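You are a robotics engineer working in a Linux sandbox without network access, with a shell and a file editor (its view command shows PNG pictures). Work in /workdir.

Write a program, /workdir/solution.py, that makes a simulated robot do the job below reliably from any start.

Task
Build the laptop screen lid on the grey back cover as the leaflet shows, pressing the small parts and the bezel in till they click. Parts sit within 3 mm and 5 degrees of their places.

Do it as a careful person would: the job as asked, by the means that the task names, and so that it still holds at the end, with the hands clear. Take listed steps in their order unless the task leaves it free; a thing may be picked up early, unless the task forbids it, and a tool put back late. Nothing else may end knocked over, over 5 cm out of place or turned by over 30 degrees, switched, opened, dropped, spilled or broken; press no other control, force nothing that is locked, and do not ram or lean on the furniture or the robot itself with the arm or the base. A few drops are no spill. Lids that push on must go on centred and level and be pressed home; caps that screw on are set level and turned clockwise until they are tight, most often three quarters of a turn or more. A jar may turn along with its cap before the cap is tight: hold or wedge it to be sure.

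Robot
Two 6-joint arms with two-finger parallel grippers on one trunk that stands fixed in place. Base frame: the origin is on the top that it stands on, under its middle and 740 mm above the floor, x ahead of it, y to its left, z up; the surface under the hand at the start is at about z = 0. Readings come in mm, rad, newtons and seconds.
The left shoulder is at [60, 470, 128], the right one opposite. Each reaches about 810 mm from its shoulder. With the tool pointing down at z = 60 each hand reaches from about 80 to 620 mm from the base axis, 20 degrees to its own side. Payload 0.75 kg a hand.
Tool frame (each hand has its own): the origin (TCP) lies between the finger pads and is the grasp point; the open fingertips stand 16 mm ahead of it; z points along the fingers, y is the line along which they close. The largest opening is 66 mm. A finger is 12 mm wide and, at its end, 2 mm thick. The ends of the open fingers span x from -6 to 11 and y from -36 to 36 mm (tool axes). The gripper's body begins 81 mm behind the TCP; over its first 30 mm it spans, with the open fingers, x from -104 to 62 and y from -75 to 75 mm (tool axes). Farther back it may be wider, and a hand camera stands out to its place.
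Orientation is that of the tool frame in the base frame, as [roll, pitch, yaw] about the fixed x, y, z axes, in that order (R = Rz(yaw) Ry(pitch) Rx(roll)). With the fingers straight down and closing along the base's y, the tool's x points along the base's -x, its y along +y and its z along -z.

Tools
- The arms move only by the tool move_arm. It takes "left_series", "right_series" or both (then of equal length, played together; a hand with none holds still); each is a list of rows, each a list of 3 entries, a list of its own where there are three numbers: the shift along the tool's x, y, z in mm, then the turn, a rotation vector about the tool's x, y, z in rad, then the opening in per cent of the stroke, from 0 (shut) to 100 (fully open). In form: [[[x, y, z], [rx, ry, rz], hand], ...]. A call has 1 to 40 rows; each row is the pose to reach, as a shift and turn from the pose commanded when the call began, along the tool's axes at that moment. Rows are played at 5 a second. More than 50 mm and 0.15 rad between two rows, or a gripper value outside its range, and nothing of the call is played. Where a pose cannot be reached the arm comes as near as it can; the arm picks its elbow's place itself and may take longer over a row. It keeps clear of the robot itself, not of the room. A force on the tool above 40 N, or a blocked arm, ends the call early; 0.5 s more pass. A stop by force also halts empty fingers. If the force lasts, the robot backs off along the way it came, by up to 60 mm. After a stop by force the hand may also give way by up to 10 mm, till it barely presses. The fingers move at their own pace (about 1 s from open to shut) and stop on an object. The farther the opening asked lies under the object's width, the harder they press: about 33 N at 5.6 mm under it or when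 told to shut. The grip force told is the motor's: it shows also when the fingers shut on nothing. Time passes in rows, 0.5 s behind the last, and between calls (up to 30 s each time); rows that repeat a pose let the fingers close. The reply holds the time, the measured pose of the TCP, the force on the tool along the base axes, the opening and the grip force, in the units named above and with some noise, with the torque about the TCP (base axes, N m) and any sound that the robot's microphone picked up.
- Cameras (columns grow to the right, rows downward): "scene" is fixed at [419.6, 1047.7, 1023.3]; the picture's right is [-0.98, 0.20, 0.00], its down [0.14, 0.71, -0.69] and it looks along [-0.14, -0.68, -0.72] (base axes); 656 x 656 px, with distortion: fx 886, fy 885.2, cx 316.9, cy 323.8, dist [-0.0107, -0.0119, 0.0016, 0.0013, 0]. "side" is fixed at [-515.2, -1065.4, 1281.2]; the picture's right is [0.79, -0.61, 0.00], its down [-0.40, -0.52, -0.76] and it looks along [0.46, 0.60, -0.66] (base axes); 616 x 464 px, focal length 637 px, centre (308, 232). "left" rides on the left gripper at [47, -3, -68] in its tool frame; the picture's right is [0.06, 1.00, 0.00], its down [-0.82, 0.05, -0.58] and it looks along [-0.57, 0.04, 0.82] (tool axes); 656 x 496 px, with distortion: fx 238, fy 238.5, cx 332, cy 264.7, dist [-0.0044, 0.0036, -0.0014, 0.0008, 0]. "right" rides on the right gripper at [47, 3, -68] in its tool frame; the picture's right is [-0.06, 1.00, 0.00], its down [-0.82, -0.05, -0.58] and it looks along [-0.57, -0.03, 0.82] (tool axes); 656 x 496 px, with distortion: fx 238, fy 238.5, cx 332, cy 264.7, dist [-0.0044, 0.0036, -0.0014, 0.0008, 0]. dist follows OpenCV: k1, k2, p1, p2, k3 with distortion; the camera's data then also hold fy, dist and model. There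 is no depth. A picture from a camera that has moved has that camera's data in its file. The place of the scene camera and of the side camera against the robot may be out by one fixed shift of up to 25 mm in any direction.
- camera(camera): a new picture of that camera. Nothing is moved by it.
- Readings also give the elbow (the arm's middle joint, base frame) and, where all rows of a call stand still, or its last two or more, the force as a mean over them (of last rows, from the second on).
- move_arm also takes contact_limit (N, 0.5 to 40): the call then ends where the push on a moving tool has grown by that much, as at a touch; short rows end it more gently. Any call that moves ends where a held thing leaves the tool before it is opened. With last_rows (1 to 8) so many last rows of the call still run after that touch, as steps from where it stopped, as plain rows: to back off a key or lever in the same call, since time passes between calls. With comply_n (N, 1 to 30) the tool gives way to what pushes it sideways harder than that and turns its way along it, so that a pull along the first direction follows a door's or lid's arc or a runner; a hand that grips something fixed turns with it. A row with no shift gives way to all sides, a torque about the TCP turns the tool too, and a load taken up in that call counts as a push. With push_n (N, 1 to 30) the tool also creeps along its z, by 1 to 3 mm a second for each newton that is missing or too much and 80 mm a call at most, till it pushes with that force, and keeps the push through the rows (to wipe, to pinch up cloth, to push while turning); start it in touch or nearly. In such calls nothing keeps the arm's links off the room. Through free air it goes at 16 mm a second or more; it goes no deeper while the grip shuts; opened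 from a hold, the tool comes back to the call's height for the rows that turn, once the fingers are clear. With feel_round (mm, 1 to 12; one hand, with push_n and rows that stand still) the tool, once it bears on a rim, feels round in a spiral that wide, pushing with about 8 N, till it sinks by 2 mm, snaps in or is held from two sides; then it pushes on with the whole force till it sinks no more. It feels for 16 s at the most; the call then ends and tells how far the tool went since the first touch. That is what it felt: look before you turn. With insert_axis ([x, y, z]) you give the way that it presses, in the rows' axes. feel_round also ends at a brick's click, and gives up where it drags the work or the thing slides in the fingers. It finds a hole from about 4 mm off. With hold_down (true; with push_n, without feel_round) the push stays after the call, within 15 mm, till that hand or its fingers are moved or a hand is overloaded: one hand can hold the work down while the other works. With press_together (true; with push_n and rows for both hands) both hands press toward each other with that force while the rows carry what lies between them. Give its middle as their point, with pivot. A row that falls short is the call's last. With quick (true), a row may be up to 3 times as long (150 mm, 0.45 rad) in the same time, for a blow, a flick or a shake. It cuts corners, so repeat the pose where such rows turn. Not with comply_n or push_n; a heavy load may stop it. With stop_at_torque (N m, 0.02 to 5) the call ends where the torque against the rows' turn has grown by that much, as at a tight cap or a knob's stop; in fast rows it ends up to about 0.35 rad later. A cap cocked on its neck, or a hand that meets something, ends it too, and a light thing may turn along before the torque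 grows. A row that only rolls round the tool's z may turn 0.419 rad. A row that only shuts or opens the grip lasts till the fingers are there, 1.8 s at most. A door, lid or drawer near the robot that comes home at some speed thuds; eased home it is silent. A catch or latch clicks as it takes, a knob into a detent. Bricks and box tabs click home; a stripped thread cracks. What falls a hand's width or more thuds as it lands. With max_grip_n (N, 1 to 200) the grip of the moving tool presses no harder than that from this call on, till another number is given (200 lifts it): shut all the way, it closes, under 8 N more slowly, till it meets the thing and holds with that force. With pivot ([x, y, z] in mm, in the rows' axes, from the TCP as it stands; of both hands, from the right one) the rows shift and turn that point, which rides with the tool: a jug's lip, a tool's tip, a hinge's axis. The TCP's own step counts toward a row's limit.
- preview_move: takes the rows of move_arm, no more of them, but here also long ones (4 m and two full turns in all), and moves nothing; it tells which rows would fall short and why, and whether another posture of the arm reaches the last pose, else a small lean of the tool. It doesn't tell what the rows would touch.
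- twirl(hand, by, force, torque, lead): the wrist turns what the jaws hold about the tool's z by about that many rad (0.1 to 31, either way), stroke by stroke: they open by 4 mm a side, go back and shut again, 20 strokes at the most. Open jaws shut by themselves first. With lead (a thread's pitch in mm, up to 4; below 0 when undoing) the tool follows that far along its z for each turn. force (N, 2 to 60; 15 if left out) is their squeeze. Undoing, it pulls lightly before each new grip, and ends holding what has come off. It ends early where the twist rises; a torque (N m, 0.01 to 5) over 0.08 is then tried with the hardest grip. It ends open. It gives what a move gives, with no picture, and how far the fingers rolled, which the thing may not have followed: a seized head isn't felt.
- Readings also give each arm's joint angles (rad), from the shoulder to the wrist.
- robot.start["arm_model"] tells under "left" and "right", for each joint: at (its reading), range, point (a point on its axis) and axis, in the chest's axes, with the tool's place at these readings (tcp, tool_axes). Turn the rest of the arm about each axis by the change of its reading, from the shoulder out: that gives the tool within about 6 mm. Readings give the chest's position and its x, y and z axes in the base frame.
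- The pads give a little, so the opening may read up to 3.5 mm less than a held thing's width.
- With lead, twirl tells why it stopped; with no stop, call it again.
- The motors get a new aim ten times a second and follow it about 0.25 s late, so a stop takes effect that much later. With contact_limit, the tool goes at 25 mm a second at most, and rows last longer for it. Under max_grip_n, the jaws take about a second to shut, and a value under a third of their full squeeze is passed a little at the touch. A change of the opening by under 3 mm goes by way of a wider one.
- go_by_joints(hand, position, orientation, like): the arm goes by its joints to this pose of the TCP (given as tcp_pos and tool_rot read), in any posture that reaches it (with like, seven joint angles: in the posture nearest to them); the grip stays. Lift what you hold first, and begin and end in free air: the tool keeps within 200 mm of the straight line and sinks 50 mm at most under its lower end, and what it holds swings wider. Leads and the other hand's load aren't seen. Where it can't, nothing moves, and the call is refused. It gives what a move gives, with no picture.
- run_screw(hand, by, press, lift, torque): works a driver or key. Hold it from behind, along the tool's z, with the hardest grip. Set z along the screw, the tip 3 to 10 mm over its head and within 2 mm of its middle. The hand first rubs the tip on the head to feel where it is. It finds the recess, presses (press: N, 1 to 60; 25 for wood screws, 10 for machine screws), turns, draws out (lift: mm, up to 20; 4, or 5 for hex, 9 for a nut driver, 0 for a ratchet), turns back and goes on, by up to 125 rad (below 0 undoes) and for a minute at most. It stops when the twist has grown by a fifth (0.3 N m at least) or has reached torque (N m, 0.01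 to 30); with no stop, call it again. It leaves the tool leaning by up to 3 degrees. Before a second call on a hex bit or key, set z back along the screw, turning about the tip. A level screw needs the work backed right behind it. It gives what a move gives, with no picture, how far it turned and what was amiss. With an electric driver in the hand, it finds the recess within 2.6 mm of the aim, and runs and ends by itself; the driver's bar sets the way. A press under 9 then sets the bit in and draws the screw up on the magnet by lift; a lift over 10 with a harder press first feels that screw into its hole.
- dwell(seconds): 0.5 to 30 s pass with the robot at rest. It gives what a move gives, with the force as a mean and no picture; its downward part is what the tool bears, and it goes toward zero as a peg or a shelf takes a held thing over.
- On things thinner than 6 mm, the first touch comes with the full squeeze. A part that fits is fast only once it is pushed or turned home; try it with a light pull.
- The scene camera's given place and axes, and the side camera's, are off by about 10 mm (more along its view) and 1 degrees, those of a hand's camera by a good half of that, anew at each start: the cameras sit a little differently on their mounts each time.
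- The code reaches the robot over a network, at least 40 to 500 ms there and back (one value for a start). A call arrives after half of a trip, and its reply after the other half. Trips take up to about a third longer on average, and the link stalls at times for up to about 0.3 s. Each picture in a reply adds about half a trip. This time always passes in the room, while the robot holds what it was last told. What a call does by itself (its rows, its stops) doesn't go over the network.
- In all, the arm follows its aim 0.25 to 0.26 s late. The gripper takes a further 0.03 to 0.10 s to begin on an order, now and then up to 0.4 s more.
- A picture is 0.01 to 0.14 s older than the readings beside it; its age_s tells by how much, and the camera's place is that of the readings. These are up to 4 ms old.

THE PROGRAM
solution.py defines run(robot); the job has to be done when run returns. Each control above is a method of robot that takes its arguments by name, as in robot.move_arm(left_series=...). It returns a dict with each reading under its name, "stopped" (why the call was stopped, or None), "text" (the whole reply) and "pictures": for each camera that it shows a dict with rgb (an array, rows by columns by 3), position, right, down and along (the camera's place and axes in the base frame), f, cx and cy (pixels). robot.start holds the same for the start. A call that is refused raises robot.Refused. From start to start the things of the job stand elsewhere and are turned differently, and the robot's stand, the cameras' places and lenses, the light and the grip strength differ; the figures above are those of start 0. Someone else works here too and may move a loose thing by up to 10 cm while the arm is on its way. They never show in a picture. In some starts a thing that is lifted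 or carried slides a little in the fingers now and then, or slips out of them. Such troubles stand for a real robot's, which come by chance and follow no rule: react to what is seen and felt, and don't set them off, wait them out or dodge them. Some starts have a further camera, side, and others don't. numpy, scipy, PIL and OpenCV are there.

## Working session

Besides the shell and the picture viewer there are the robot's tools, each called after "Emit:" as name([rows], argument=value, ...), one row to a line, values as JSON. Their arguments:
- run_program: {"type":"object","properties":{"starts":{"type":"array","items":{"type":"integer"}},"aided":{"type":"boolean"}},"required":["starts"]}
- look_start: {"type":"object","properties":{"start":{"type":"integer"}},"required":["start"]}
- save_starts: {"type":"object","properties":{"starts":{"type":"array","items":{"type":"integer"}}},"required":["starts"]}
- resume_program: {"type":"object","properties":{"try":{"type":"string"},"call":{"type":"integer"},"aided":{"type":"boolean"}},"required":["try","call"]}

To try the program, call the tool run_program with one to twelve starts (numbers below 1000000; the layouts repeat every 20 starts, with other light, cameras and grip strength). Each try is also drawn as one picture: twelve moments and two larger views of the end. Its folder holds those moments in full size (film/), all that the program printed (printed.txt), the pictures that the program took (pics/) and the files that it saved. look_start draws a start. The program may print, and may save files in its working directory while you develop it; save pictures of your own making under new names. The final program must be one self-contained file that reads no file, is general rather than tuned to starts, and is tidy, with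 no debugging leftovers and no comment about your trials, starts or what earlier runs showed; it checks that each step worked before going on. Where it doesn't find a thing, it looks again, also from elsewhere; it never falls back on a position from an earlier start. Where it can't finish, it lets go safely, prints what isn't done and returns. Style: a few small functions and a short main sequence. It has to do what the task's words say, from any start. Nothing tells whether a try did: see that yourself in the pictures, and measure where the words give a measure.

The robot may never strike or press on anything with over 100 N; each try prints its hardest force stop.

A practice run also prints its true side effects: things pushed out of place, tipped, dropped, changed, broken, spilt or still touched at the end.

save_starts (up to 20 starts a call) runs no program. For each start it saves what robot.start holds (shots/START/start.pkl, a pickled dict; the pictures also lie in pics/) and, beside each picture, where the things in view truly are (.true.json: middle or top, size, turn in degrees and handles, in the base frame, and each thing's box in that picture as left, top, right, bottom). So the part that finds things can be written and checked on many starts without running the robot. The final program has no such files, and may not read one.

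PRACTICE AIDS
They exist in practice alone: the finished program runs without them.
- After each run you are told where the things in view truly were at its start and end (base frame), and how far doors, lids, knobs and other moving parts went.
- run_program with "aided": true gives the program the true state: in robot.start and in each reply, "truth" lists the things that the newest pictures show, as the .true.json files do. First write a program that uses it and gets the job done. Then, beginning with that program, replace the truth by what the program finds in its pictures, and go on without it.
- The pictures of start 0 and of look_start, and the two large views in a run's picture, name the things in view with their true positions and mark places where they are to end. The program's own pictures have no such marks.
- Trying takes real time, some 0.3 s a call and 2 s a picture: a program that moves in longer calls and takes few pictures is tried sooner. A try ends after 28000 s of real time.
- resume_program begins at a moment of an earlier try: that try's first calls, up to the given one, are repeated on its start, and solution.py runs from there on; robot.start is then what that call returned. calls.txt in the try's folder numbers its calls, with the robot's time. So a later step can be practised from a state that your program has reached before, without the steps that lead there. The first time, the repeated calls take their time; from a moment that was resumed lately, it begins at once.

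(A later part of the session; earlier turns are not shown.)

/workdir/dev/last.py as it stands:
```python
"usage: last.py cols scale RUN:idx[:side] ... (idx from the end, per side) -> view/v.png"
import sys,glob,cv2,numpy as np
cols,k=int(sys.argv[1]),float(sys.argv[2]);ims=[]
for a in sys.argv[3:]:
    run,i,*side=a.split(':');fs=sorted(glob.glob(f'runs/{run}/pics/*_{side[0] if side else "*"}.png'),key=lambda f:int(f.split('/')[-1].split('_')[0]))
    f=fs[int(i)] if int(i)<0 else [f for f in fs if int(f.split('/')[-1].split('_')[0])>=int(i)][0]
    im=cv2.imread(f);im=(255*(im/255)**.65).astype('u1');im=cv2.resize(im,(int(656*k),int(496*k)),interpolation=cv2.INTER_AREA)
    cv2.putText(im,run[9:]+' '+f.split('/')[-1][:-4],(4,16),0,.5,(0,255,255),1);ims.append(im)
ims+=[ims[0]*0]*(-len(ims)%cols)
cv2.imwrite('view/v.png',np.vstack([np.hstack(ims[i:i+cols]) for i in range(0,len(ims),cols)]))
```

```bash
cd /workdir && ls runs/040_start3/pics | sed -n '1,3p;$p'; ls runs/040_start3; grep -c . runs/040_start3/calls.txt; cat dev/v.py | head -30; sed -n '/===== panel/,/===== bezel/p' runs/040_start3/out.txt | grep -E "TRUE|PRINT|TEXT|TOUCH|SITS|SLID|stop|== move|press" | cut -c1-170 | tail -n +22 | head -70
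```

```text
000_left.json
000_left.png
000_right.json
986_left.png
calls.txt
check.pkl
film
film.png
fits.pkl
out.txt
pics
printed.txt
settle.pkl
solution.py
936
"usage: v.py run cols scale crop(x0,y0,x1,y1|-) n n ... (negative n: no overlay)"
from S import *
run,cols,k,crop=sys.argv[1],int(sys.argv[2]),float(sys.argv[3]),sys.argv[4];F=fits(run);ims=[];names=[]
for n in map(int,sys.argv[5:]):
    im=bright(cv2.resize(picture(run,abs(n))['rgb'],None,fx=k,fy=k,interpolation=cv2.INTER_CUBIC));es=[e for e in F if e['n']==n]
    for e in es:
        b=bodies_of(e)
        if b: im=overlay(view_of(run,e),b,sum([bodies_of(o) for o in es if o['label']!=e['label']],[]),k,im,(0,255,255) if e['label']=='fix' else (0,255,0))
    if crop!='-': c=[int(int(a)*k) for a in crop.split(',')];im=im[c[1]:c[3],c[0]:c[2]]
    ims.append(im);names.append(f'{abs(n)} '+','.join(e['label'] for e in es))
wr('v',mont(ims,cols,None,names))
[503 950s]  TRUE panel [ 4. -1. 12.  0.  0.  0.] tilt 0 [12.0, 34.0] est-true [-6.2 -0.6  7.4] cover [array([ 1., -1.])]
[511 959s]  TRUE panel [ 5.  1. 12.  0.  0.  0.] tilt 1 [12.0, 39.0] est-true [-11.4   1.3  -0.7] cover [array([ 1., -1.])]
[511 959s] PRINT the panel could not be lined up
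[515 974s]   TEXT stopped in row 5 (left hand): the force on the tool passed its limit at 40 N (the readings are from after the stop); the commanded pose is now the measu
[515 974s] PRINT the left arm was stopped: stopped in row 5 (left hand): the force on the tool passed its limit at 40 N (the readings are from after the stop); the comman
[520 982s]   TEXT stopped in row 5 (left hand): the force on the tool passed its limit at 40 N (the readings are from after the stop); the commanded pose is now the measu
[520 982s] PRINT the left arm was stopped: stopped in row 5 (left hand): the force on the tool passed its limit at 40 N (the readings are from after the stop); the comman
[525 991s] press 0 [ 9.4  1.2 15.3  0.8 -1.1 -0.3] [-7.6, -2.7, 32.1] 2.7
[526 993s] press 2 [ 9.9  1.1 15.9  0.6 -1.1 -0.2] [-4.1, -1.7, 7.4] 2.7
[535 1007s] == move panel left 1.7 grasp [  3.5  85.3   7.7   0.   10.  180. ] from [355.2 462.4  12.6   3.8  -2.7  33.3] to [359.  -96.   12.    0.    0.    2.1]
[544 1026s]  TRUE panel [ 19. 558.  22.   0.   0.  31.] tilt 6 [22.0, 77.0] est-true [-1.1  0.5 17. ] cover []
[549 1042s]  TRUE panel [ 2.  0. 26.  0.  0.  0.] tilt 1 [26.0, 53.0] est-true [-0.9  0.7  3.1] cover [array([0., 0.])]
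[557 1050s]  TRUE panel [ 3. -1. 17.  0.  0.  0.] tilt 1 [17.0, 42.0] est-true [0.1 0.4 2.3] cover [array([0., 0.])]
[558 1053s] press 0 [ 0.3  0.   0.7  0.5  0.  -0.2] [-1.7, 3.1, 3.0] 1.1
[558 1053s] TOUCH panel [ 0.3  0.   0.7  0.5  0.  -0.2]
[559 1055s] press 3 [ 0.2 -0.1 -0.4  0.6 -0.  -0.2] [-3.8, 5.5, 8.1] 1.1
[565 1061s] SITS panel 0.79 [ 0.7  0.4  0.4  0.4 -0.2 -0. ]
[565 1061s]  TRUE panel [ 4.  0. 12.  0.  0.  0.] tilt 0 [12.0, 34.0] est-true [-0.3  0.3  0.4] cover [array([0., 0.])]
[667 1230s]   TEXT heard: snap
```

```bash
cd /workdir && for r in 040_start1 040_start10 040_start14 040_start5 040_start7 040_start8 040_start9 040_start11; do echo $r; sed -n '/===== panel/,/===== bezel/p' runs/$r/out.txt | grep -E "TRUE|PRINT|SLID" | cut -c1-130 | head -5; done; echo; for r in runs/03[4-7]_*; do n=$(grep -c "panel could not be lined" $r/printed.txt 2>/dev/null); [ "$n" != 0 ] && echo $r $n; done
```

```text
040_start1
[377 762s]  TRUE panel [  7. 598.  21.   0.   0. -90.] tilt 2 [21.0, 50.0] est-true [-2.3  1.   4. ] cover []
[383 790s]  TRUE panel [ 1.  1. 31.  0.  0.  0.] tilt 1 [31.0, 56.0] est-true [-0.5  0.8  2. ] cover [array([1., 0.])]
[390 798s]  TRUE panel [ 4. -2. 17.  0.  0.  0.] tilt 1 [17.0, 42.0] est-true [-0.4  1.4  1.9] cover [array([1., 0.])]
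[398 808s]  TRUE panel [ 3.  0. 12.  0.  0.  0.] tilt 0 [12.0, 34.0] est-true [-0.2  0.9 -0.3] cover [array([1., 0.])]
040_start10
[330 688s]  TRUE panel [ 15. 600.  23.   0.   0. -91.] tilt 1 [23.0, 49.0] est-true [1.2 1.2 4.5] cover []
[334 700s]  TRUE panel [ 2.  1. 29.  0.  0.  0.] tilt 1 [29.0, 56.0] est-true [0.2 0.8 2.7] cover [array([0., 0.])]
[338 704s]  TRUE panel [ 4. -2. 18.  0.  0.  0.] tilt 0 [18.0, 41.0] est-true [-1.4  1.2  0.3] cover [array([0., 0.])]
[344 710s]  TRUE panel [ 5. -2. 20.  0.  0.  0.] tilt 0 [20.0, 44.0] est-true [-0.6 -0.2  0.1] cover [array([0., 0.])]
[347 713s]  TRUE panel [ 5. -1. 20.  0.  0.  0.] tilt 0 [20.0, 43.0] est-true [-0.8  0.4 -0.5] cover [array([0., 0.])]
040_start14
[405 799s]  TRUE panel [ 13. 599.  21.   0.   0.  90.] tilt 1 [21.0, 50.0] est-true [-0.1 -0.8  4.6] cover []
[410 816s]  TRUE panel [ 8.  3. 30.  0.  0.  1.] tilt 1 [30.0, 57.0] est-true [-0.2  1.   3. ] cover [array([0., 0.])]
[419 826s]  TRUE panel [ 4. -1. 18.  0.  0.  0.] tilt 1 [18.0, 44.0] est-true [-0.   0.4  2.3] cover [array([0., 1.])]
[427 837s]  TRUE panel [ 3.  0. 12.  0.  0.  0.] tilt 0 [12.0, 34.0] est-true [0.5 0.6 0.1] cover [array([0., 0.])]
040_start5
[393 812s]  TRUE panel [ 45. 438.  24.   0.   0. -99.] tilt 6 [24.0, 72.0] est-true [-0.6 -1.  14.1] cover []
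[397 825s]  TRUE panel [ 1.  1. 31.  0.  0.  0.] tilt 1 [31.0, 57.0] est-true [0.5 0.6 2.2] cover [array([0., 1.])]
[402 830s]  TRUE panel [ 3. -1. 17.  0.  0. -1.] tilt 0 [17.0, 41.0] est-true [0.1 0.4 1.6] cover [array([0., 1.])]
[410 841s]  TRUE panel [ 3.  0. 12.  0.  0.  0.] tilt 0 [12.0, 34.0] est-true [0.  0.9 0.1] cover [array([0., 0.])]
040_start7
[382 754s]  TRUE panel [ -8. 534.  23.   0.   0.  30.] tilt 1 [23.0, 51.0] est-true [ 2.3 -0.5  3.3] cover []
[386 769s]  TRUE panel [ 0.  1. 31.  0.  0.  0.] tilt 1 [31.0, 57.0] est-true [0.  0.7 2.1] cover [array([-1.,  0.])]
[395 780s]  TRUE panel [ 2.  1. 15.  0.  0.  0.] tilt 0 [15.0, 39.0] est-true [0.7 0.1 1.5] cover [array([0., 0.])]
[400 784s]  TRUE panel [ 3. -2. 18.  0.  0.  0.] tilt 1 [18.0, 46.0] est-true [0.9 0.4 3.4] cover [array([0., 0.])]
[408 795s]  TRUE panel [ 2.  1. 12.  0.  0.  0.] tilt 0 [12.0, 34.0] est-true [ 0.8 -0.   0.3] cover [array([0., 0.])]
040_start8
[438 886s]  TRUE panel [ 40. 397.  25.   0.   0.   5.] tilt 6 [25.0, 65.0] est-true [ 0.5 -0.2 10.7] cover []
[442 897s]  TRUE panel [ 3.  0. 31.  0.  0.  0.] tilt 1 [31.0, 57.0] est-true [-0.7  0.8  2.3] cover [array([ 0., -1.])]
[451 907s]  TRUE panel [ 3. -2. 18.  0.  0.  0.] tilt 0 [18.0, 41.0] est-true [0.  0.9 0.8] cover [array([ 0., -1.])]
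[459 918s]  TRUE panel [ 3. -1. 12.  0.  0.  0.] tilt 0 [12.0, 34.0] est-true [ 0.2  0.6 -0.4] cover [array([ 0., -1.])]
040_start9
[374 800s]  TRUE panel [-92. 277.  29.   0.   0.  84.] tilt 2 [29.0, 62.0] est-true [-0.7 -0.5  5.1] cover [array([1., 0.])]
[378 812s]  TRUE panel [ 2.  3. 30.  0.  0.  0.] tilt 1 [30.0, 57.0] est-true [-1.1  1.1  2.4] cover [array([1., 0.])]
[387 823s]  TRUE panel [ 4. -3. 17.  0.  0.  0.] tilt 1 [17.0, 42.0] est-true [-1.   1.2  1.8] cover [array([1., 0.])]
[393 830s]  TRUE panel [ 4. -1. 18.  0.  0.  0.] tilt 0 [18.0, 42.0] est-true [-1.2  0.5  1.1] cover [array([1., 0.])]
[401 843s]  TRUE panel [ 3.  0. 12.  0.  0.  0.] tilt 0 [12.0, 34.0] est-true [-0.1  0.8 -0.1] cover [array([1., 0.])]
040_start11
[392 760s]  TRUE panel [-17. 556.  22.   0.   0.  60.] tilt 1 [22.0, 50.0] est-true [-1.3  0.4  4.2] cover []
[397 778s]  TRUE panel [ 2.  0. 30.  0.  0.  0.] tilt 1 [30.0, 57.0] est-true [0.4 0.3 2.9] cover [array([0., 0.])]
[405 786s]  TRUE panel [ 3. -1. 17.  0.  0.  0.] tilt 1 [17.0, 44.0] est-true [ 1.1 -0.3  3.4] cover [array([0., 0.])]
[413 797s]  TRUE panel [ 2.  0. 12.  0.  0.  0.] tilt 0 [12.0, 34.0] est-true [1.1 0.4 0.3] cover [array([0., 0.])]

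runs/034_start126 1
runs/037_start319 1
```

```bash
cd /workdir/dev && python3 v.py 040_start3 2 1.2 - 402 403 461 462 2>&1 | tail -3; cd ..; sed -n '/===== panel/,/===== bezel/p' runs/040_start3/out.txt | grep -E "TEXT" | cut -c1-150; sed -n 398,403p runs/040_start3/calls.txt | cut -c1-200; cat runs/037_start319/printed.txt runs/034_start126/printed.txt | head
```

```text
[464 913s]   TEXT heard: pop
[515 974s]   TEXT stopped in row 5 (left hand): the force on the tool passed its limit at 40 N (the readings are from after the stop); the commanded p
[520 982s]   TEXT stopped in row 5 (left hand): the force on the tool passed its limit at 40 N (the readings are from after the stop); the commanded p
[667 1230s]   TEXT heard: snap
398 800.8 s camera
399 810.1 s move_arm
400 811.0 s move_arm
401 813.8 s move_arm
402 813.9 s camera
403 814.1 s camera
the panel could not be lined up
the bumper is not where it was seen
the panel could not be lined up
the right arm was stopped: stopped in row 10 (right hand): the held thing left the tool; the commanded pose is now the measured one
the right arm was stopped: stopped in row 31 (right hand): the held thing left the tool; the commanded pose is now the measured one
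```

View /workdir/view/v.png

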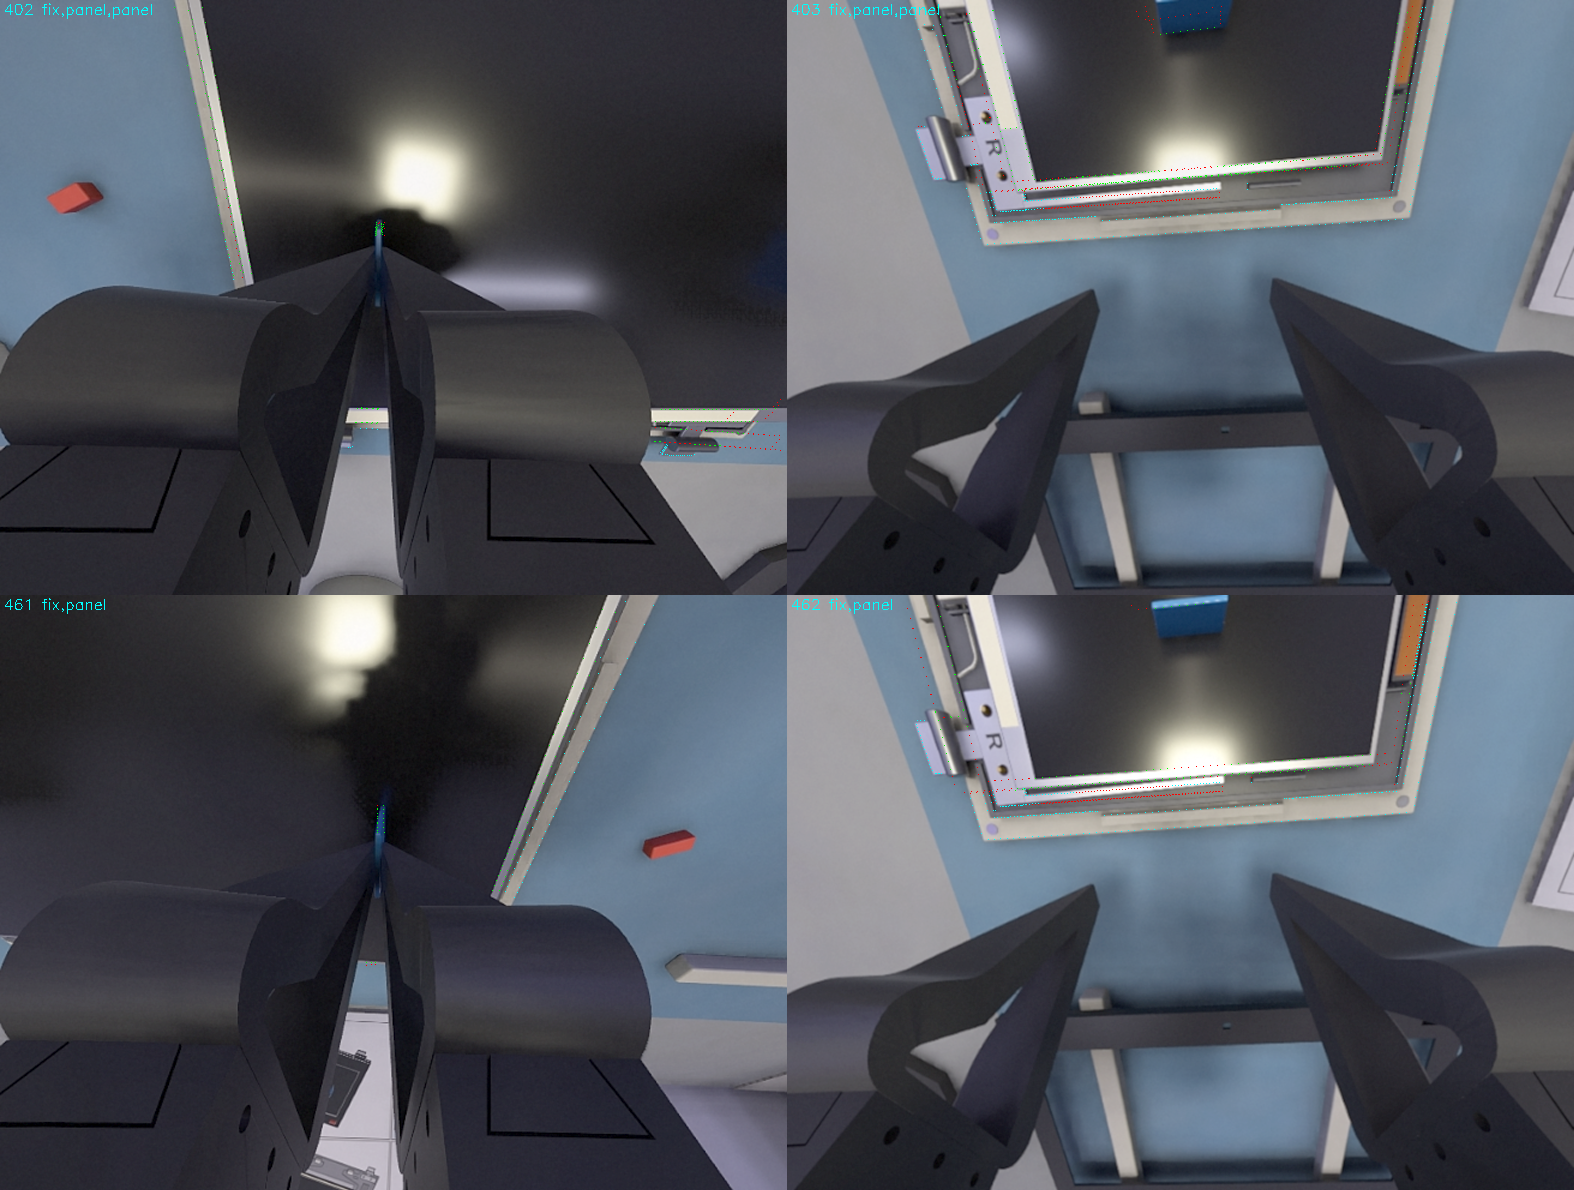

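```bash
cd /workdir && python3 dev/last.py 3 0.8 040_start18:200 040_start18:329 040_start18:331 040_start11:582 040_start11:598 040_start11:1036
```

```text
(no output)
```

View /workdir/view/v.png

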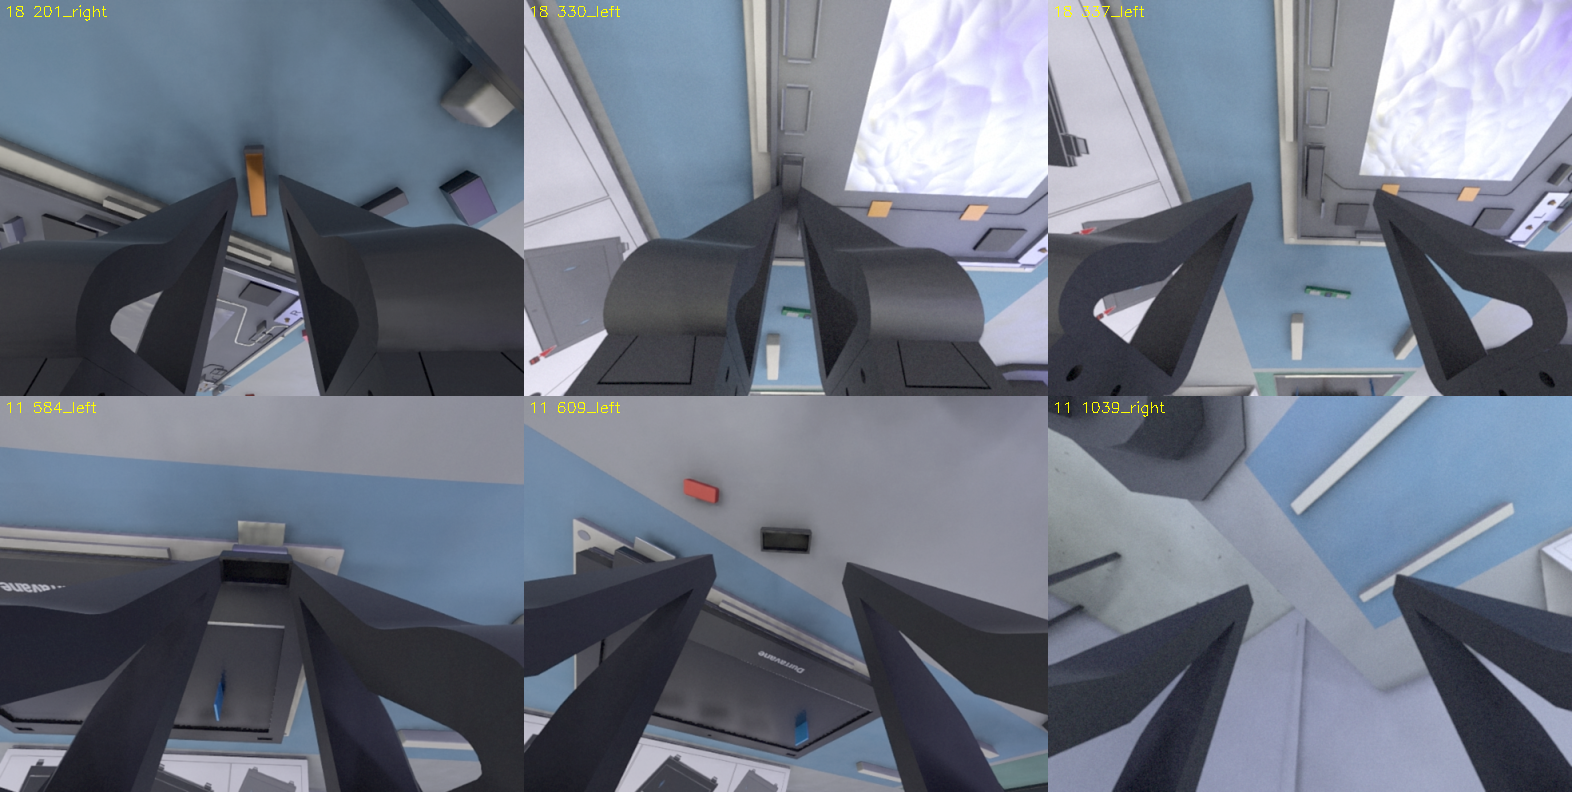

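```bash
cd /workdir && cat src/30_fit.py src/25_view.py
```

```text
# ---------------------------------------------------------------- fitting box models to pictures

class Shape:
    """A rigid thing made of boxes (x0, x1, y0, y1, z0, z1, colour), with points along their edges.

    The boxes in rounded stand for round parts: they hide things but have no edges. The rings
    (x, y, z, radius) are round holes in top faces.
    """

    def __init__(self, boxes, spacing=1., rounded=(), rings=()):
        every = list(boxes) + list(rounded)
        self.low = np.array([[min(b[0:2]), min(b[2:4]), min(b[4:6])] for b in every], 'f4')
        self.high = np.array([[max(b[0:2]), max(b[2:4]), max(b[4:6])] for b in every], 'f4')
        self.colours = np.array([b[6] for b in every], float)
        self.size = (self.high.max(0) - self.low.min(0)).astype(float)
        edges = []
        for low, high in zip(self.low[:len(boxes)], self.high):
            for side in itertools.product((-1, 0, 1), repeat=3):
                if side.count(0) == 1:
                    along = np.array(side) == 0
                    count = int(((high - low) @ along - 1) / spacing)
                    middle = (low + high + (high - low) * side) / 2
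                    edges.append([(middle + (k - (count - 1) / 2) * spacing * along, along * spacing, side)
                                  for k in range(count)])
        for (*centre, radius), quarter in itertools.product(rings, range(4)):
            turns = [rot_z(np.pi / 2 * (quarter + k / 3)) for k in range(3)]
            edges.append([(centre + turn[:, 0] * radius, turn[:, 1] * radius / 2, UP) for turn in turns])
        self.points, self.along, self.sides = np.array(sum(edges, []), float).transpose(1, 0, 2)
        self.edge_numbers = np.repeat(np.arange(len(edges)), [len(edge) for edge in edges])

    def cast(self, eye, rays):
        """For rays in the shape's frame: the distance to the first box, its index and its face's axis."""
        scale = 1 / np.where(abs(rays) < 1e-9, 1e-9, rays).astype('f4')
        enter, leave = [], []
        for axis in range(3):
            a = np.outer(scale[:, axis], self.low[:, axis] - np.float32(eye[axis]))
            b = np.outer(scale[:, axis], self.high[:, axis] - np.float32(eye[axis]))
            enter.append(np.minimum(a, b))
            leave.append(np.maximum(a, b))
        near = np.maximum.reduce(enter)
        near[(near > np.minimum.reduce(leave)) | (near < 0)] = np.inf
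        every, box = np.arange(len(rays)), near.argmin(1)
        return near[every, box], box, np.argmax([e[every, box] for e in enter], 0)

    def distances(self, points, axes=3):
        """How far the points are from the shape; with two axes, as seen from above."""
        points = points[:, None, :axes]
        beyond = np.maximum(np.maximum(self.low[:, :axes] - points, points - self.high[:, :axes]), 0)
        return np.sqrt((beyond * beyond).sum(2).min(1))


def trace(bodies, eye, rays):
    """What each ray meets among the (shape, pose) bodies: distance, colour (-1: nothing), face axis."""
    distance, colour, face = np.full(len(rays), np.inf), np.full((len(rays), 3), -1.), np.full(len(rays), 2)
    for shape, frame in bodies:
        far, box, axis = shape.cast(carry(inv(frame), eye), rays @ frame[:3, :3])
        nearer = far < distance
        distance[nearer], colour[nearer], face[nearer] = far[nearer], shape.colours[box[nearer]], axis[nearer]
    return distance, colour, face


Edges = collections.namedtuple('Edges', 'points along colour_steps weights numbers')


def visible_edges(view, bodies, others=()):
    """The edge points of the bodies that should show in the view, among the other bodies."""
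    eye = view.camera[:3, 3]
    parts = []
    for index, (shape, frame) in enumerate(bodies):
        facing = ((carry(inv(frame), eye) - shape.points) * shape.sides > 0).any(1)
        parts.append((carry(frame, shape.points[facing]), shape.along[facing] @ frame[:3, :3].T,
                      shape.edge_numbers[facing] * len(bodies) + index, abs(shape.sides[facing]).sum(1) == 1))
    points, along, numbers, ring = map(np.concatenate, zip(*parts))
    scene = list(bodies) + list(others)
    keep = view.shows(points)
    keep[keep] = trace(scene, eye, points[keep] - eye)[0] > .997
    points, along, numbers, ring = points[keep], along[keep], numbers[keep], ring[keep]
    pixels, normals, lengths = view.edge_normals(points, along)
    _, before, face_before = trace(scene, eye, view.rays(pixels - 1.2 * normals))
    _, after, face_after = trace(scene, eye, view.rays(pixels + 1.2 * normals))
    unlike = (before != after).any(1) | ring
    step = after * np.where(face_after == 2, 1, .7)[:, None] - before * np.where(face_before == 2, 1, .7)[:, None]
    step[~unlike | (before[:, 0] < 0) | (after[:, 0] < 0) | (norm(step, axis=1) < 40)] = 0
    weights = np.minimum(lengths / 3, 1) * np.where(unlike, 1, .4)
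    keep = unlike | (face_before != face_after)
    return Edges(points[keep], along[keep], step[keep], weights[keep], numbers[keep])


def edge_candidates(view, pixels, normals, steps, reach):
    """The strongest edges across each point, within reach pixels: their offsets and strengths (0 to 1)."""
    offsets = np.arange(-reach - 1.5, reach + 1.6, .5)
    where = (pixels[:, None] + offsets[None, :, None] * normals[:, None]).astype('f4')
    profile = cv2.remap(view.smooth, where, None, cv2.INTER_LINEAR)
    free = cv2.remap(view.free, where, None, cv2.INTER_NEAREST)
    change = profile[:, 4:] - profile[:, :-4]
    size = norm(change, axis=2)
    agrees = np.einsum('nsc,nc->ns', change, steps) >= .2 * size * norm(steps, axis=1)[:, None]
    a, b, c = size[:, :-2], size[:, 1:-1], size[:, 2:]
    contrast = np.maximum(b - view.grain, 0) / (profile[:, 3:-3].mean(2) + 25)
    strength = contrast ** 2 / (contrast ** 2 + .01) * ((b > a) & (b >= c) & agrees[:, 1:-1]) * free[:, 3:-3]
    exact = offsets[3:-3] + np.clip(.25 * (a - c) / np.minimum(a - 2 * b + c, -1e-6), -.5, .5)
    best = np.argsort(-strength, 1)[:, :5]
    return np.take_along_axis(exact, best, 1), np.take_along_axis(strength, best, 1)


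Fit = collections.namedtuple('Fit', 'motion score support spread')


def fit_edges(view, edges_after, pivot, spread, reaches, step):
    """The motion, from step on, that lays a model's edges, as edges_after(motion) gives them, on the picture's.

    A spread is the covariance of a motion (3 shifts, 3 turns about the pivot). The score is the share
    of the edge points that were found, the support their number.
    """
    prior = inv(spread)
    for reach in reaches:
        motion = nudge(step, pivot)
        edges = edges_after(motion)
        if len(edges.points) < 6:
            return Fit(np.eye(4), 0., 0., spread)
        pixels, normals, _ = view.edge_normals(edges.points, edges.along)
        offsets, strengths = edge_candidates(view, pixels, normals, edges.colour_steps, reach)
        at_rest = carry(inv(motion), edges.points)
        for blur in np.geomspace(reach / 2, max(reach / 7, .55), 8):
            points = carry(nudge(step, pivot), at_rest)
            misses = offsets - ((view.project(points) - pixels) * normals).sum(1)[:, None]
            likely = strengths * np.exp(-.5 * (misses / blur) ** 2)
            total = likely.sum(1) + 1e-12
            trust = edges.weights * total / (total + .1)
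            # The points of one edge share its error, so a long edge counts for little more than a short one.
            trust /= (1 + np.bincount(edges.numbers, trust)[edges.numbers] / (10 * blur ** 2)) * (blur ** 2 + .5)
            slopes = view.edge_slopes(points, normals)
            jacobian = np.c_[slopes, np.cross(points - pivot - step[:3], slopes)]
            information = jacobian.T @ (jacobian * trust[:, None]) + prior
            pull = jacobian.T @ (trust * (likely * misses).sum(1) / total) - prior @ step
            change = np.linalg.solve(information, pull)
            step = np.r_[step[:3] + change[:3], rot_vector(rot(change[3:]) @ rot(step[3:]))]
    support = edges.weights @ (strengths * np.exp(-.5 * (misses / .8) ** 2)).max(1)
    return Fit(nudge(step, pivot), support / edges.weights.sum(), support, inv(information))


def best_fit(view, edges_after, pivot, spread, tries=1, reaches=(12, 6, 3)):
    """The best of several fits: the first half start anywhere in the spread, the others near the best so far."""
    def step_of(fit):
        return difference(fit.motion @ pose(pivot), pose(pivot))

    def merit(fit):
        return fit.score - .004 * step_of(fit) @ inv(spread) @ step_of(fit)

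    dice = np.random.default_rng(0)
    best = fit_edges(view, edges_after, pivot, spread, reaches, np.zeros(6))
    for number in range(1, tries):
        step = np.linalg.cholesky(spread) @ dice.normal(size=6)
        fit = fit_edges(view, edges_after, pivot, spread, reaches, step / 2 + step_of(best) if number > tries / 2 else step)
        if merit(fit) > merit(best) + .01 and fit.support > best.support * .7:
            best = fit
    return best


def fit_bodies(view, bodies, others, pivot, spread, tries=1, reaches=(12, 6, 3)):
    """The common motion of the (shape, pose) bodies that lays them on the picture."""
    def edges_after(motion):
        return visible_edges(view, [(shape, motion @ frame) for shape, frame in bodies], others)
    return best_fit(view, edges_after, pivot, spread, tries, reaches)


class Thing:
    """A thing's pose, the covariance of that pose and how clearly it was recognised. It serves as a body."""

    def __init__(self, kind, frame, spread=spread_of(3, 1, .01, .05), clarity=1., rolls=0):
        self.kind, self.pose, self.spread, self.clarity = kind, frame, spread, clarity
        self.rolls = rolls  # the quarter turns about its length that it lies from upright

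    def __iter__(self):
        return iter((self.shape, self.pose))

    @property
    def shape(self):
        return shape_of(self.kind, self.rolls)

    @property
    def place(self):
        return self.pose[:3, 3]

    def points(self, count=40):
        return carry(self.pose, self.shape.points[::max(len(self.shape.points) // count, 1)])

    def footprint(self):
        """Points all over the ground that it covers."""
        grid = np.mgrid[-160:160:8, -160:160:8, 0:1].reshape(3, -1).T
        return carry(self.pose, grid[self.shape.distances(grid, 2) < 4])

    def gaps(self, points):
        """How far the points lie from it, as seen from above."""
        return self.shape.distances(carry(inv(self.pose), points), 2)

    def spans(self, points, margin):
        """Whether the points lie within its outer bounds, as seen from above."""
        points = carry(inv(self.pose), points)
        return ((points > self.shape.low.min(0) - margin) & (points < self.shape.high.max(0) + margin))[:, :2].all(1)

    def loosen(self, spread, pivot):
        """Allows for a further motion about the pivot with that covariance."""
        effect = np.eye(6)
        effect[:3, 3:] = np.cross(np.eye(3), pivot - self.place)
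        self.spread = self.spread + effect @ spread @ effect.T

    def measure(self, view, others, tries=2, reaches=(12, 6, 3), least=.4):
        """Fits it to the view, and takes the new pose if the fit scores at least that much."""
        fit = fit_bodies(view, [self], [body for body in others if body is not self], self.place, self.spread, tries, reaches)
        #> before = self.pose
        if fit.score >= least:
            self.pose, self.spread = fit.motion @ self.pose, fit.spread
        #> if least: note_measure(self, view, fit, before)
        return fit
# ---------------------------------------------------------------- pictures

class View:
    """A picture, the pose of its camera and a mask of the pixels that the fingers leave free."""

    def __init__(self, picture, camera):
        self.rgb, self.camera = picture['rgb'], camera
        self.focal = np.array([picture['f'], picture.get('fy', picture['f'])], float)
        self.centre = np.array([picture['cx'], picture['cy']], float)
        self.distortion = np.array(picture.get('dist', np.zeros(5)), float)
        self.smooth = cv2.GaussianBlur(self.rgb.astype('f4'), (0, 0), .7)
        self.grain = 1.2 * np.median(norm(self.smooth[::5, 2::4] - self.smooth[::5, :-2:4], axis=2))
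        self.free = np.zeros(self.rgb.shape[:2], 'u1')
        self.free[3:-3, 3:-3] = 1

    def project(self, points):
        seen = (points - self.camera[:3, 3]) @ self.camera[:3, :3]
        x, y = (np.clip(seen[..., axis] / np.maximum(seen[..., 2], 1e-3), -4, 4) for axis in (0, 1))
        k1, k2, p1, p2, k3 = self.distortion
        r = np.minimum(x * x + y * y, 4)
        bulge = 1 + r * (k1 + r * (k2 + r * k3)) + 2 * (p1 * y + p2 * x)
        return np.stack([x * bulge + p2 * r, y * bulge + p1 * r], -1) * self.focal + self.centre

    def rays(self, pixels):
        if not len(pixels):
            return np.zeros((0, 3))
        plain = cv2.undistortPoints(((pixels - self.centre) / self.focal)[:, None], np.eye(3), self.distortion)
        return np.c_[plain[:, 0], np.ones(len(plain))] @ self.camera[:3, :3].T

    def shows(self, points):
        pixels = np.clip(self.project(points).round().astype(int), 0, np.array(self.free.shape[::-1]) - 1)
        return self.free[pixels[..., 1], pixels[..., 0]] > 0

    def edge_normals(self, points, along):
        """Where edge points show, the direction across the edge there and the pixels to the next point."""
        pixels = self.project(points)
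        tangents = self.project(points + along) - pixels
        lengths = norm(tangents, axis=1) + 1e-9
        return pixels, np.c_[tangents[:, 1], -tangents[:, 0]] / lengths[:, None], lengths

    def edge_slopes(self, points, normals):
        """How many pixels each point moves across its edge for a mm along the three axes."""
        seen = (points - self.camera[:3, 3]) @ self.camera[:3, :3]
        slopes = np.c_[normals, -(normals * seen[:, :2]).sum(1) / seen[:, 2]] * (self.focal[0] / seen[:, 2:])
        return slopes @ self.camera[:3, :3].T
```

```bash
cd /workdir/dev && python3 v.py 040_start18 3 2 200,110,460,310 200 329 331 && cp ../view/v.png ../view/a.png && python3 v.py 040_start11 3 2 200,110,460,310 582 598 1036 && python3 -c "
import cv2,numpy as np
cv2.imwrite('../view/v2.png',np.vstack([cv2.imread('../view/a.png'),cv2.imread('../view/v.png')]))"; cd ..; grep -E "^\[(200|202|203|204|205|206|207|329|331) " runs/040_start18/out.txt | grep -v " loose" | cut -c1-170; grep -E "^\[(582|59[0-8]|606|1036) " runs/040_start11/out.txt | grep -v " loose" | cut -c1-170
```

```text
[200 502s]  fix right 200 0.69/177 [-0.  -0.3 -0.2  0.   0.1 -0.1]
[200 502s]  see bezel 200 0.70/189 [-1.6 -0.5 -1.   0.   0.2 -0.1] [  14.5 -365.3   12.2    0.     0.1   90.1]
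[200 502s]  see aerial 200 0.57/76 [-1.1 -2.3  0.  -0.   0.  -0.9] [ -76.8 -204.4    0.4    0.     0.   157.6]
[200 502s]  see aerial 200 0.38/26 [-2.5 -1.4  0.  -0.  -0.   1. ] [ -75.8 -202.1    0.4   -0.     0.   158.5]
[200 502s]  see aerial 200 0.50/34 [-1.3 -2.1  0.  -0.   0.   0.9] [ -77.1 -204.3    0.4   -0.     0.   159.4]
[200 502s] ATTITUDE aerial 0 [0.63, 0.38, 0.5]
[200 502s]  TRUE aerial [ -76. -204.    0.    0.    0.  -23.] tilt 180 [0.0, 6.0] est-true [0.2 1.9 0.4] cover [array([0., 0.])]
[200 502s]  see aerial 200 0.57/76 [-1.1 -2.3  0.  -0.   0.  -0.9] [ -76.8 -204.4    0.4    0.     0.   157.6]
[200 502s]  see aerial 200 0.38/26 [-2.5 -1.4  0.  -0.  -0.   1. ] [ -75.8 -202.1    0.4   -0.     0.   158.5]
[200 502s]  see aerial 200 0.50/34 [-1.3 -2.1  0.  -0.   0.   0.9] [ -77.1 -204.3    0.4   -0.     0.   159.4]
[200 502s]  see aerial 200 0.56/76 [-1.1 -2.3  0.  -0.   0.  -0.9] [ -76.8 -204.4    0.4    0.     0.   157.6]
[203 509s]  fix right 203 0.65/75 [ 0.8  0.7 -1.5 -0.3  0.1  0. ]
[203 509s]  see aerial 203 0.58/112 [ 0.   0.6  0.   0.   0.  -0.4] [ -76.8 -203.8    0.4    0.    -0.   157.2]
[203 509s] at grasp [-0.5  0.1  0.6 -0.4  0.2 -0.6] bias [ 0.8  0.5  1.1 -0.1 -0.5  0.9]
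[204 511s] width 7.8
[206 514s]  fix right 206 0.64/52 [-0.1 -0.6  0.1  0.1 -0.1  0.1]
[206 514s]  see aerial 206 0.55/40 [-0.3 -0.5  0.5 -0.   0.   0. ] [ -76.7 -203.7   29.2   -0.3   -0.1  157.9]
[206 514s]  see aerial 206 0.56/41 [-0.3 -0.5  0.5 -0.   0.   0. ] [ -76.7 -203.7   29.2   -0.3   -0.1  157.9]
[206 514s]  TRUE aerial [ -76. -204.   28.    0.    0.  -22.] tilt 180 [28.0, 35.0] est-true [-0.7  0.3  1.2] cover [array([0., 0.])]
[206 514s] travel right [463.2  90.9  38.   -0.   37.5 -91. ] [23.] off [0, 0]
[329 748s]  fix left 329 0.75/373 [-0.6 -0.1  0.  -0.  -0.1 -0.1]
[329 748s]  see aerial 329 0.51/37 [-8.3 -1.4 -0.2 -0.1  0.1  0.3] [83.1 83.8  9.9 -0.1  0.1  0.3]
[329 748s] == move aerial left 17.9 grasp [  0.    0.    2.6   0.    0.  -90. ] from [454.9  88.1   9.9  -0.1   0.1  -0.7] to [264.8 225.8   0.    0.    0.   29. ]
[329 748s] travel left [454.9  88.1  52.5  -0.1  -0.1 -90.7] [34.] off [0, 0]
[331 757s]  fix left 331 0.65/637 [-1.4  0.5 -0.7 -0.1  0.   0.1]
[331 757s]  see aerial 331 0.30/21 [-0.1  3.3 -0.1 -0.1 -0.   0.2] [83.1 83.8  9.9 -0.1  0.1  0.3]
[331 757s] PRINT the aerial is not where it was seen
[331 757s] travel left [425.2 122.4 150.7   0.1 -17.2 -44.1] [42.] off [0, 0]
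[582 1105s]  fix right 582 0.57/314 [ 0.4  1.3  1.2  0.3  0.1 -0.1]
[582 1105s]  see cap 582 0.43/29 [-1.6 -1.6 -0.   0.  -0.   3.9] [ -97.7 -201.     0.7   -1.     0.7    4. ]
[582 1105s]  see cap 582 0.43/23 [ 7.  -0.1 -0.  -0.  -0.  -0.1] [ -89.1 -199.4    0.7   -1.     0.7   -0. ]
[582 1105s]  see cap 582 0.43/29 [-1.6 -1.6 -0.   0.  -0.   3.9] [ -97.7 -201.     0.7   -1.     0.7    4. ]
[582 1105s] ATTITUDE cap 2 [0.49, 0.43, 0.53]
[582 1105s]  TRUE cap [ -97. -198.    0.    0.    0.  180.] tilt 180 [0.0, 8.0] est-true [ 1.  -1.4  0.7] cover [array([0., 0.])]
[582 1105s]  see cap 582 0.43/29 [-1.6 -1.6 -0.   0.  -0.   3.9] [ -97.7 -201.     0.7   -1.     0.7    4. ]
[582 1105s]  see cap 582 0.43/23 [ 7.  -0.1 -0.  -0.  -0.  -0.1] [ -89.1 -199.4    0.7   -1.     0.7   -0. ]
[582 1105s]  see cap 582 0.43/29 [-1.6 -1.6 -0.   0.  -0.   3.9] [ -97.7 -201.     0.7   -1.     0.7    4. ]
[582 1105s]  see cap 582 0.43/29 [-1.7 -1.6 -0.   0.  -0.   4.1] [ -97.7 -200.9    0.7   -1.     0.7    4.2]
[592 1124s] press 0 [-0.5 -1.2  1.2 -0.7  0.3  0. ] [-1.2, -2.0, 4.9] 29.2
[593 1126s] press 2 [-0.7 -1.2  1.1 -0.8  0.4  0.1] [-1.9, -2.2, 8.1] 29.2
[596 1130s] == move cap right 4.7 grasp [  2.   -0.    7.1   0.   38.  180. ] from [ 217.7 -149.7    0.     0.     0.    -0.7] to [ 223.4 -154.1    3.3    0.    76.    -0
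[596 1130s] travel right [ 219.7 -149.7   47.1    0.    38.   179.3] [27.] off [0, 0]
[598 1135s]  fix right 598 0.58/313 [0.6 1.3 1.3 0.5 0.2 0. ]
[598 1135s]  see cap 598 0.33/22 [-1.9 -0.6  0.  -0.  -0.  -0.1] [ -94.8 -199.2    0.     0.     0.    -0.6]
[598 1135s]  see cap 598 0.32/17 [ 0.4 -0.3 -0.   0.  -0.   2.4] [ -94.8 -199.2    0.     0.     0.    -0.6]
[598 1135s]  see cap 598 0.33/22 [-1.9 -0.6  0.  -0.  -0.  -0.1] [ -94.8 -199.2    0.     0.     0.    -0.6]
[598 1135s] ATTITUDE cap 1 [0.39, 0.42, 0.33]
[598 1135s]  TRUE cap [ -96. -198.    0.    0.    0.  180.] tilt 90 [0.0, 13.0] est-true [ 1.2 -1.2  0. ] cover [array([0., 0.])]
[598 1135s]  see cap 598 0.33/22 [-1.9 -0.6  0.  -0.  -0.  -0.1] [ -94.8 -199.2    0.     0.     0.    -0.6]
[598 1135s]  see cap 598 0.32/17 [ 0.4 -0.3 -0.   0.  -0.   2.4] [ -94.8 -199.2    0.     0.     0.    -0.6]
[598 1135s]  see cap 598 0.33/22 [-1.9 -0.6  0.  -0.  -0.  -0.1] [ -94.8 -199.2    0.     0.     0.    -0.6]
[598 1135s]  see cap 598 0.32/17 [ 7.   1.3  0.  -0.   0.  -0.1] [ -94.8 -199.2    0.     0.     0.    -0.6]
[598 1135s] PRINT the cap is not where it was seen
[598 1135s] travel right [ 213.5 -155.5  169.1    0.     0.    63.8] [33.] off [0, 0]
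[606 1161s]  fix right 606 0.58/323 [0.6 1.3 1.3 0.6 0.1 0.1]
[606 1161s]  see cap 606 0.21/14 [-1.2 -2.6  0.  -0.  -0.   4.9] [ -94.9 -197.8    0.    -0.     0.     0.1]
[606 1161s]  see cap 606 0.31/17 [-1.6 -2.1 -0.   0.   0.  -0.1] [ -94.9 -197.8    0.    -0.     0.     0.1]
[606 1161s]  see cap 606 0.21/14 [-1.2 -2.6  0.  -0.  -0.   4.9] [ -94.9 -197.8    0.    -0.     0.     0.1]
[606 1161s] ATTITUDE cap 1 [0.27, 0.41, 0.21]
[606 1161s]  TRUE cap [ -96. -198.    0.    0.    0.  180.] tilt 90 [0.0, 13.0] est-true [1.1 0.2 0. ] cover [array([0., 0.])]
[606 1161s]  see cap 606 0.21/14 [-1.2 -2.6  0.  -0.  -0.   4.9] [ -94.9 -197.8    0.    -0.     0.     0.1]
[606 1161s]  see cap 606 0.31/17 [-1.6 -2.1 -0.   0.   0.  -0.1] [ -94.9 -197.8    0.    -0.     0.     0.1]
[606 1161s]  see cap 606 0.21/14 [-1.2 -2.6  0.  -0.  -0.   4.9] [ -94.9 -197.8    0.    -0.     0.     0.1]
[606 1161s]  see cap 606 0.32/17 [-1.7 -2.2 -0.   0.   0.   0. ] [ -94.9 -197.8    0.    -0.     0.     0.1]
[606 1161s] PRINT the cap is not where it was seen
[606 1161s] travel right [ 213.4 -154.1  169.1    0.     0.    63.9] [32.] off [0, 0]
[1036 1989s]  fix right 1036 0.39/257 [-0.9  1.9  0.5  0.1 -0.1  0.1]
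[1036 1989s]  see cap 1036 0.69/53 [ 1.3 -1.4  0.  -0.   0.   0.3] [ -93.5 -199.6   -0.3    0.     0.     0.1]
[1036 1989s]  see cap 1036 0.80/53 [-1.6 -1.4 -0.1 -0.  -0.   1.4] [ -96.4 -199.6   -0.4    0.    -0.     1.1]
[1036 1989s]  see cap 1036 0.69/53 [ 1.3 -1.4  0.  -0.   0.   0.3] [ -93.5 -199.6   -0.3    0.     0.     0.1]
[1036 1989s] ATTITUDE cap 1 [0.75, 0.9, 0.69]
[1036 1989s]  TRUE cap [ -96. -198.    0.    0.    0.  180.] tilt 90 [0.0, 13.0] est-true [ 1.2 -0.2 -0.3] cover [array([ 1., -1.])]
[1036 1989s]  see cap 1036 0.69/53 [ 1.3 -1.4  0.  -0.   0.   0.3] [ -93.5 -199.6   -0.3    0.     0.     0.1]
[1036 1989s]  see cap 1036 0.80/53 [-1.6 -1.4 -0.1 -0.  -0.   1.4] [ -96.4 -199.6   -0.4    0.    -0.     1.1]
[1036 1989s]  see cap 1036 0.69/53 [ 1.3 -1.4  0.  -0.   0.   0.3] [ -93.5 -199.6   -0.3    0.     0.     0.1]
[1036 1989s]  see cap 1036 0.80/53 [-1.6 -1.4 -0.1 -0.  -0.   1.4] [ -96.4 -199.6   -0.4    0.    -0.     1.1]
```

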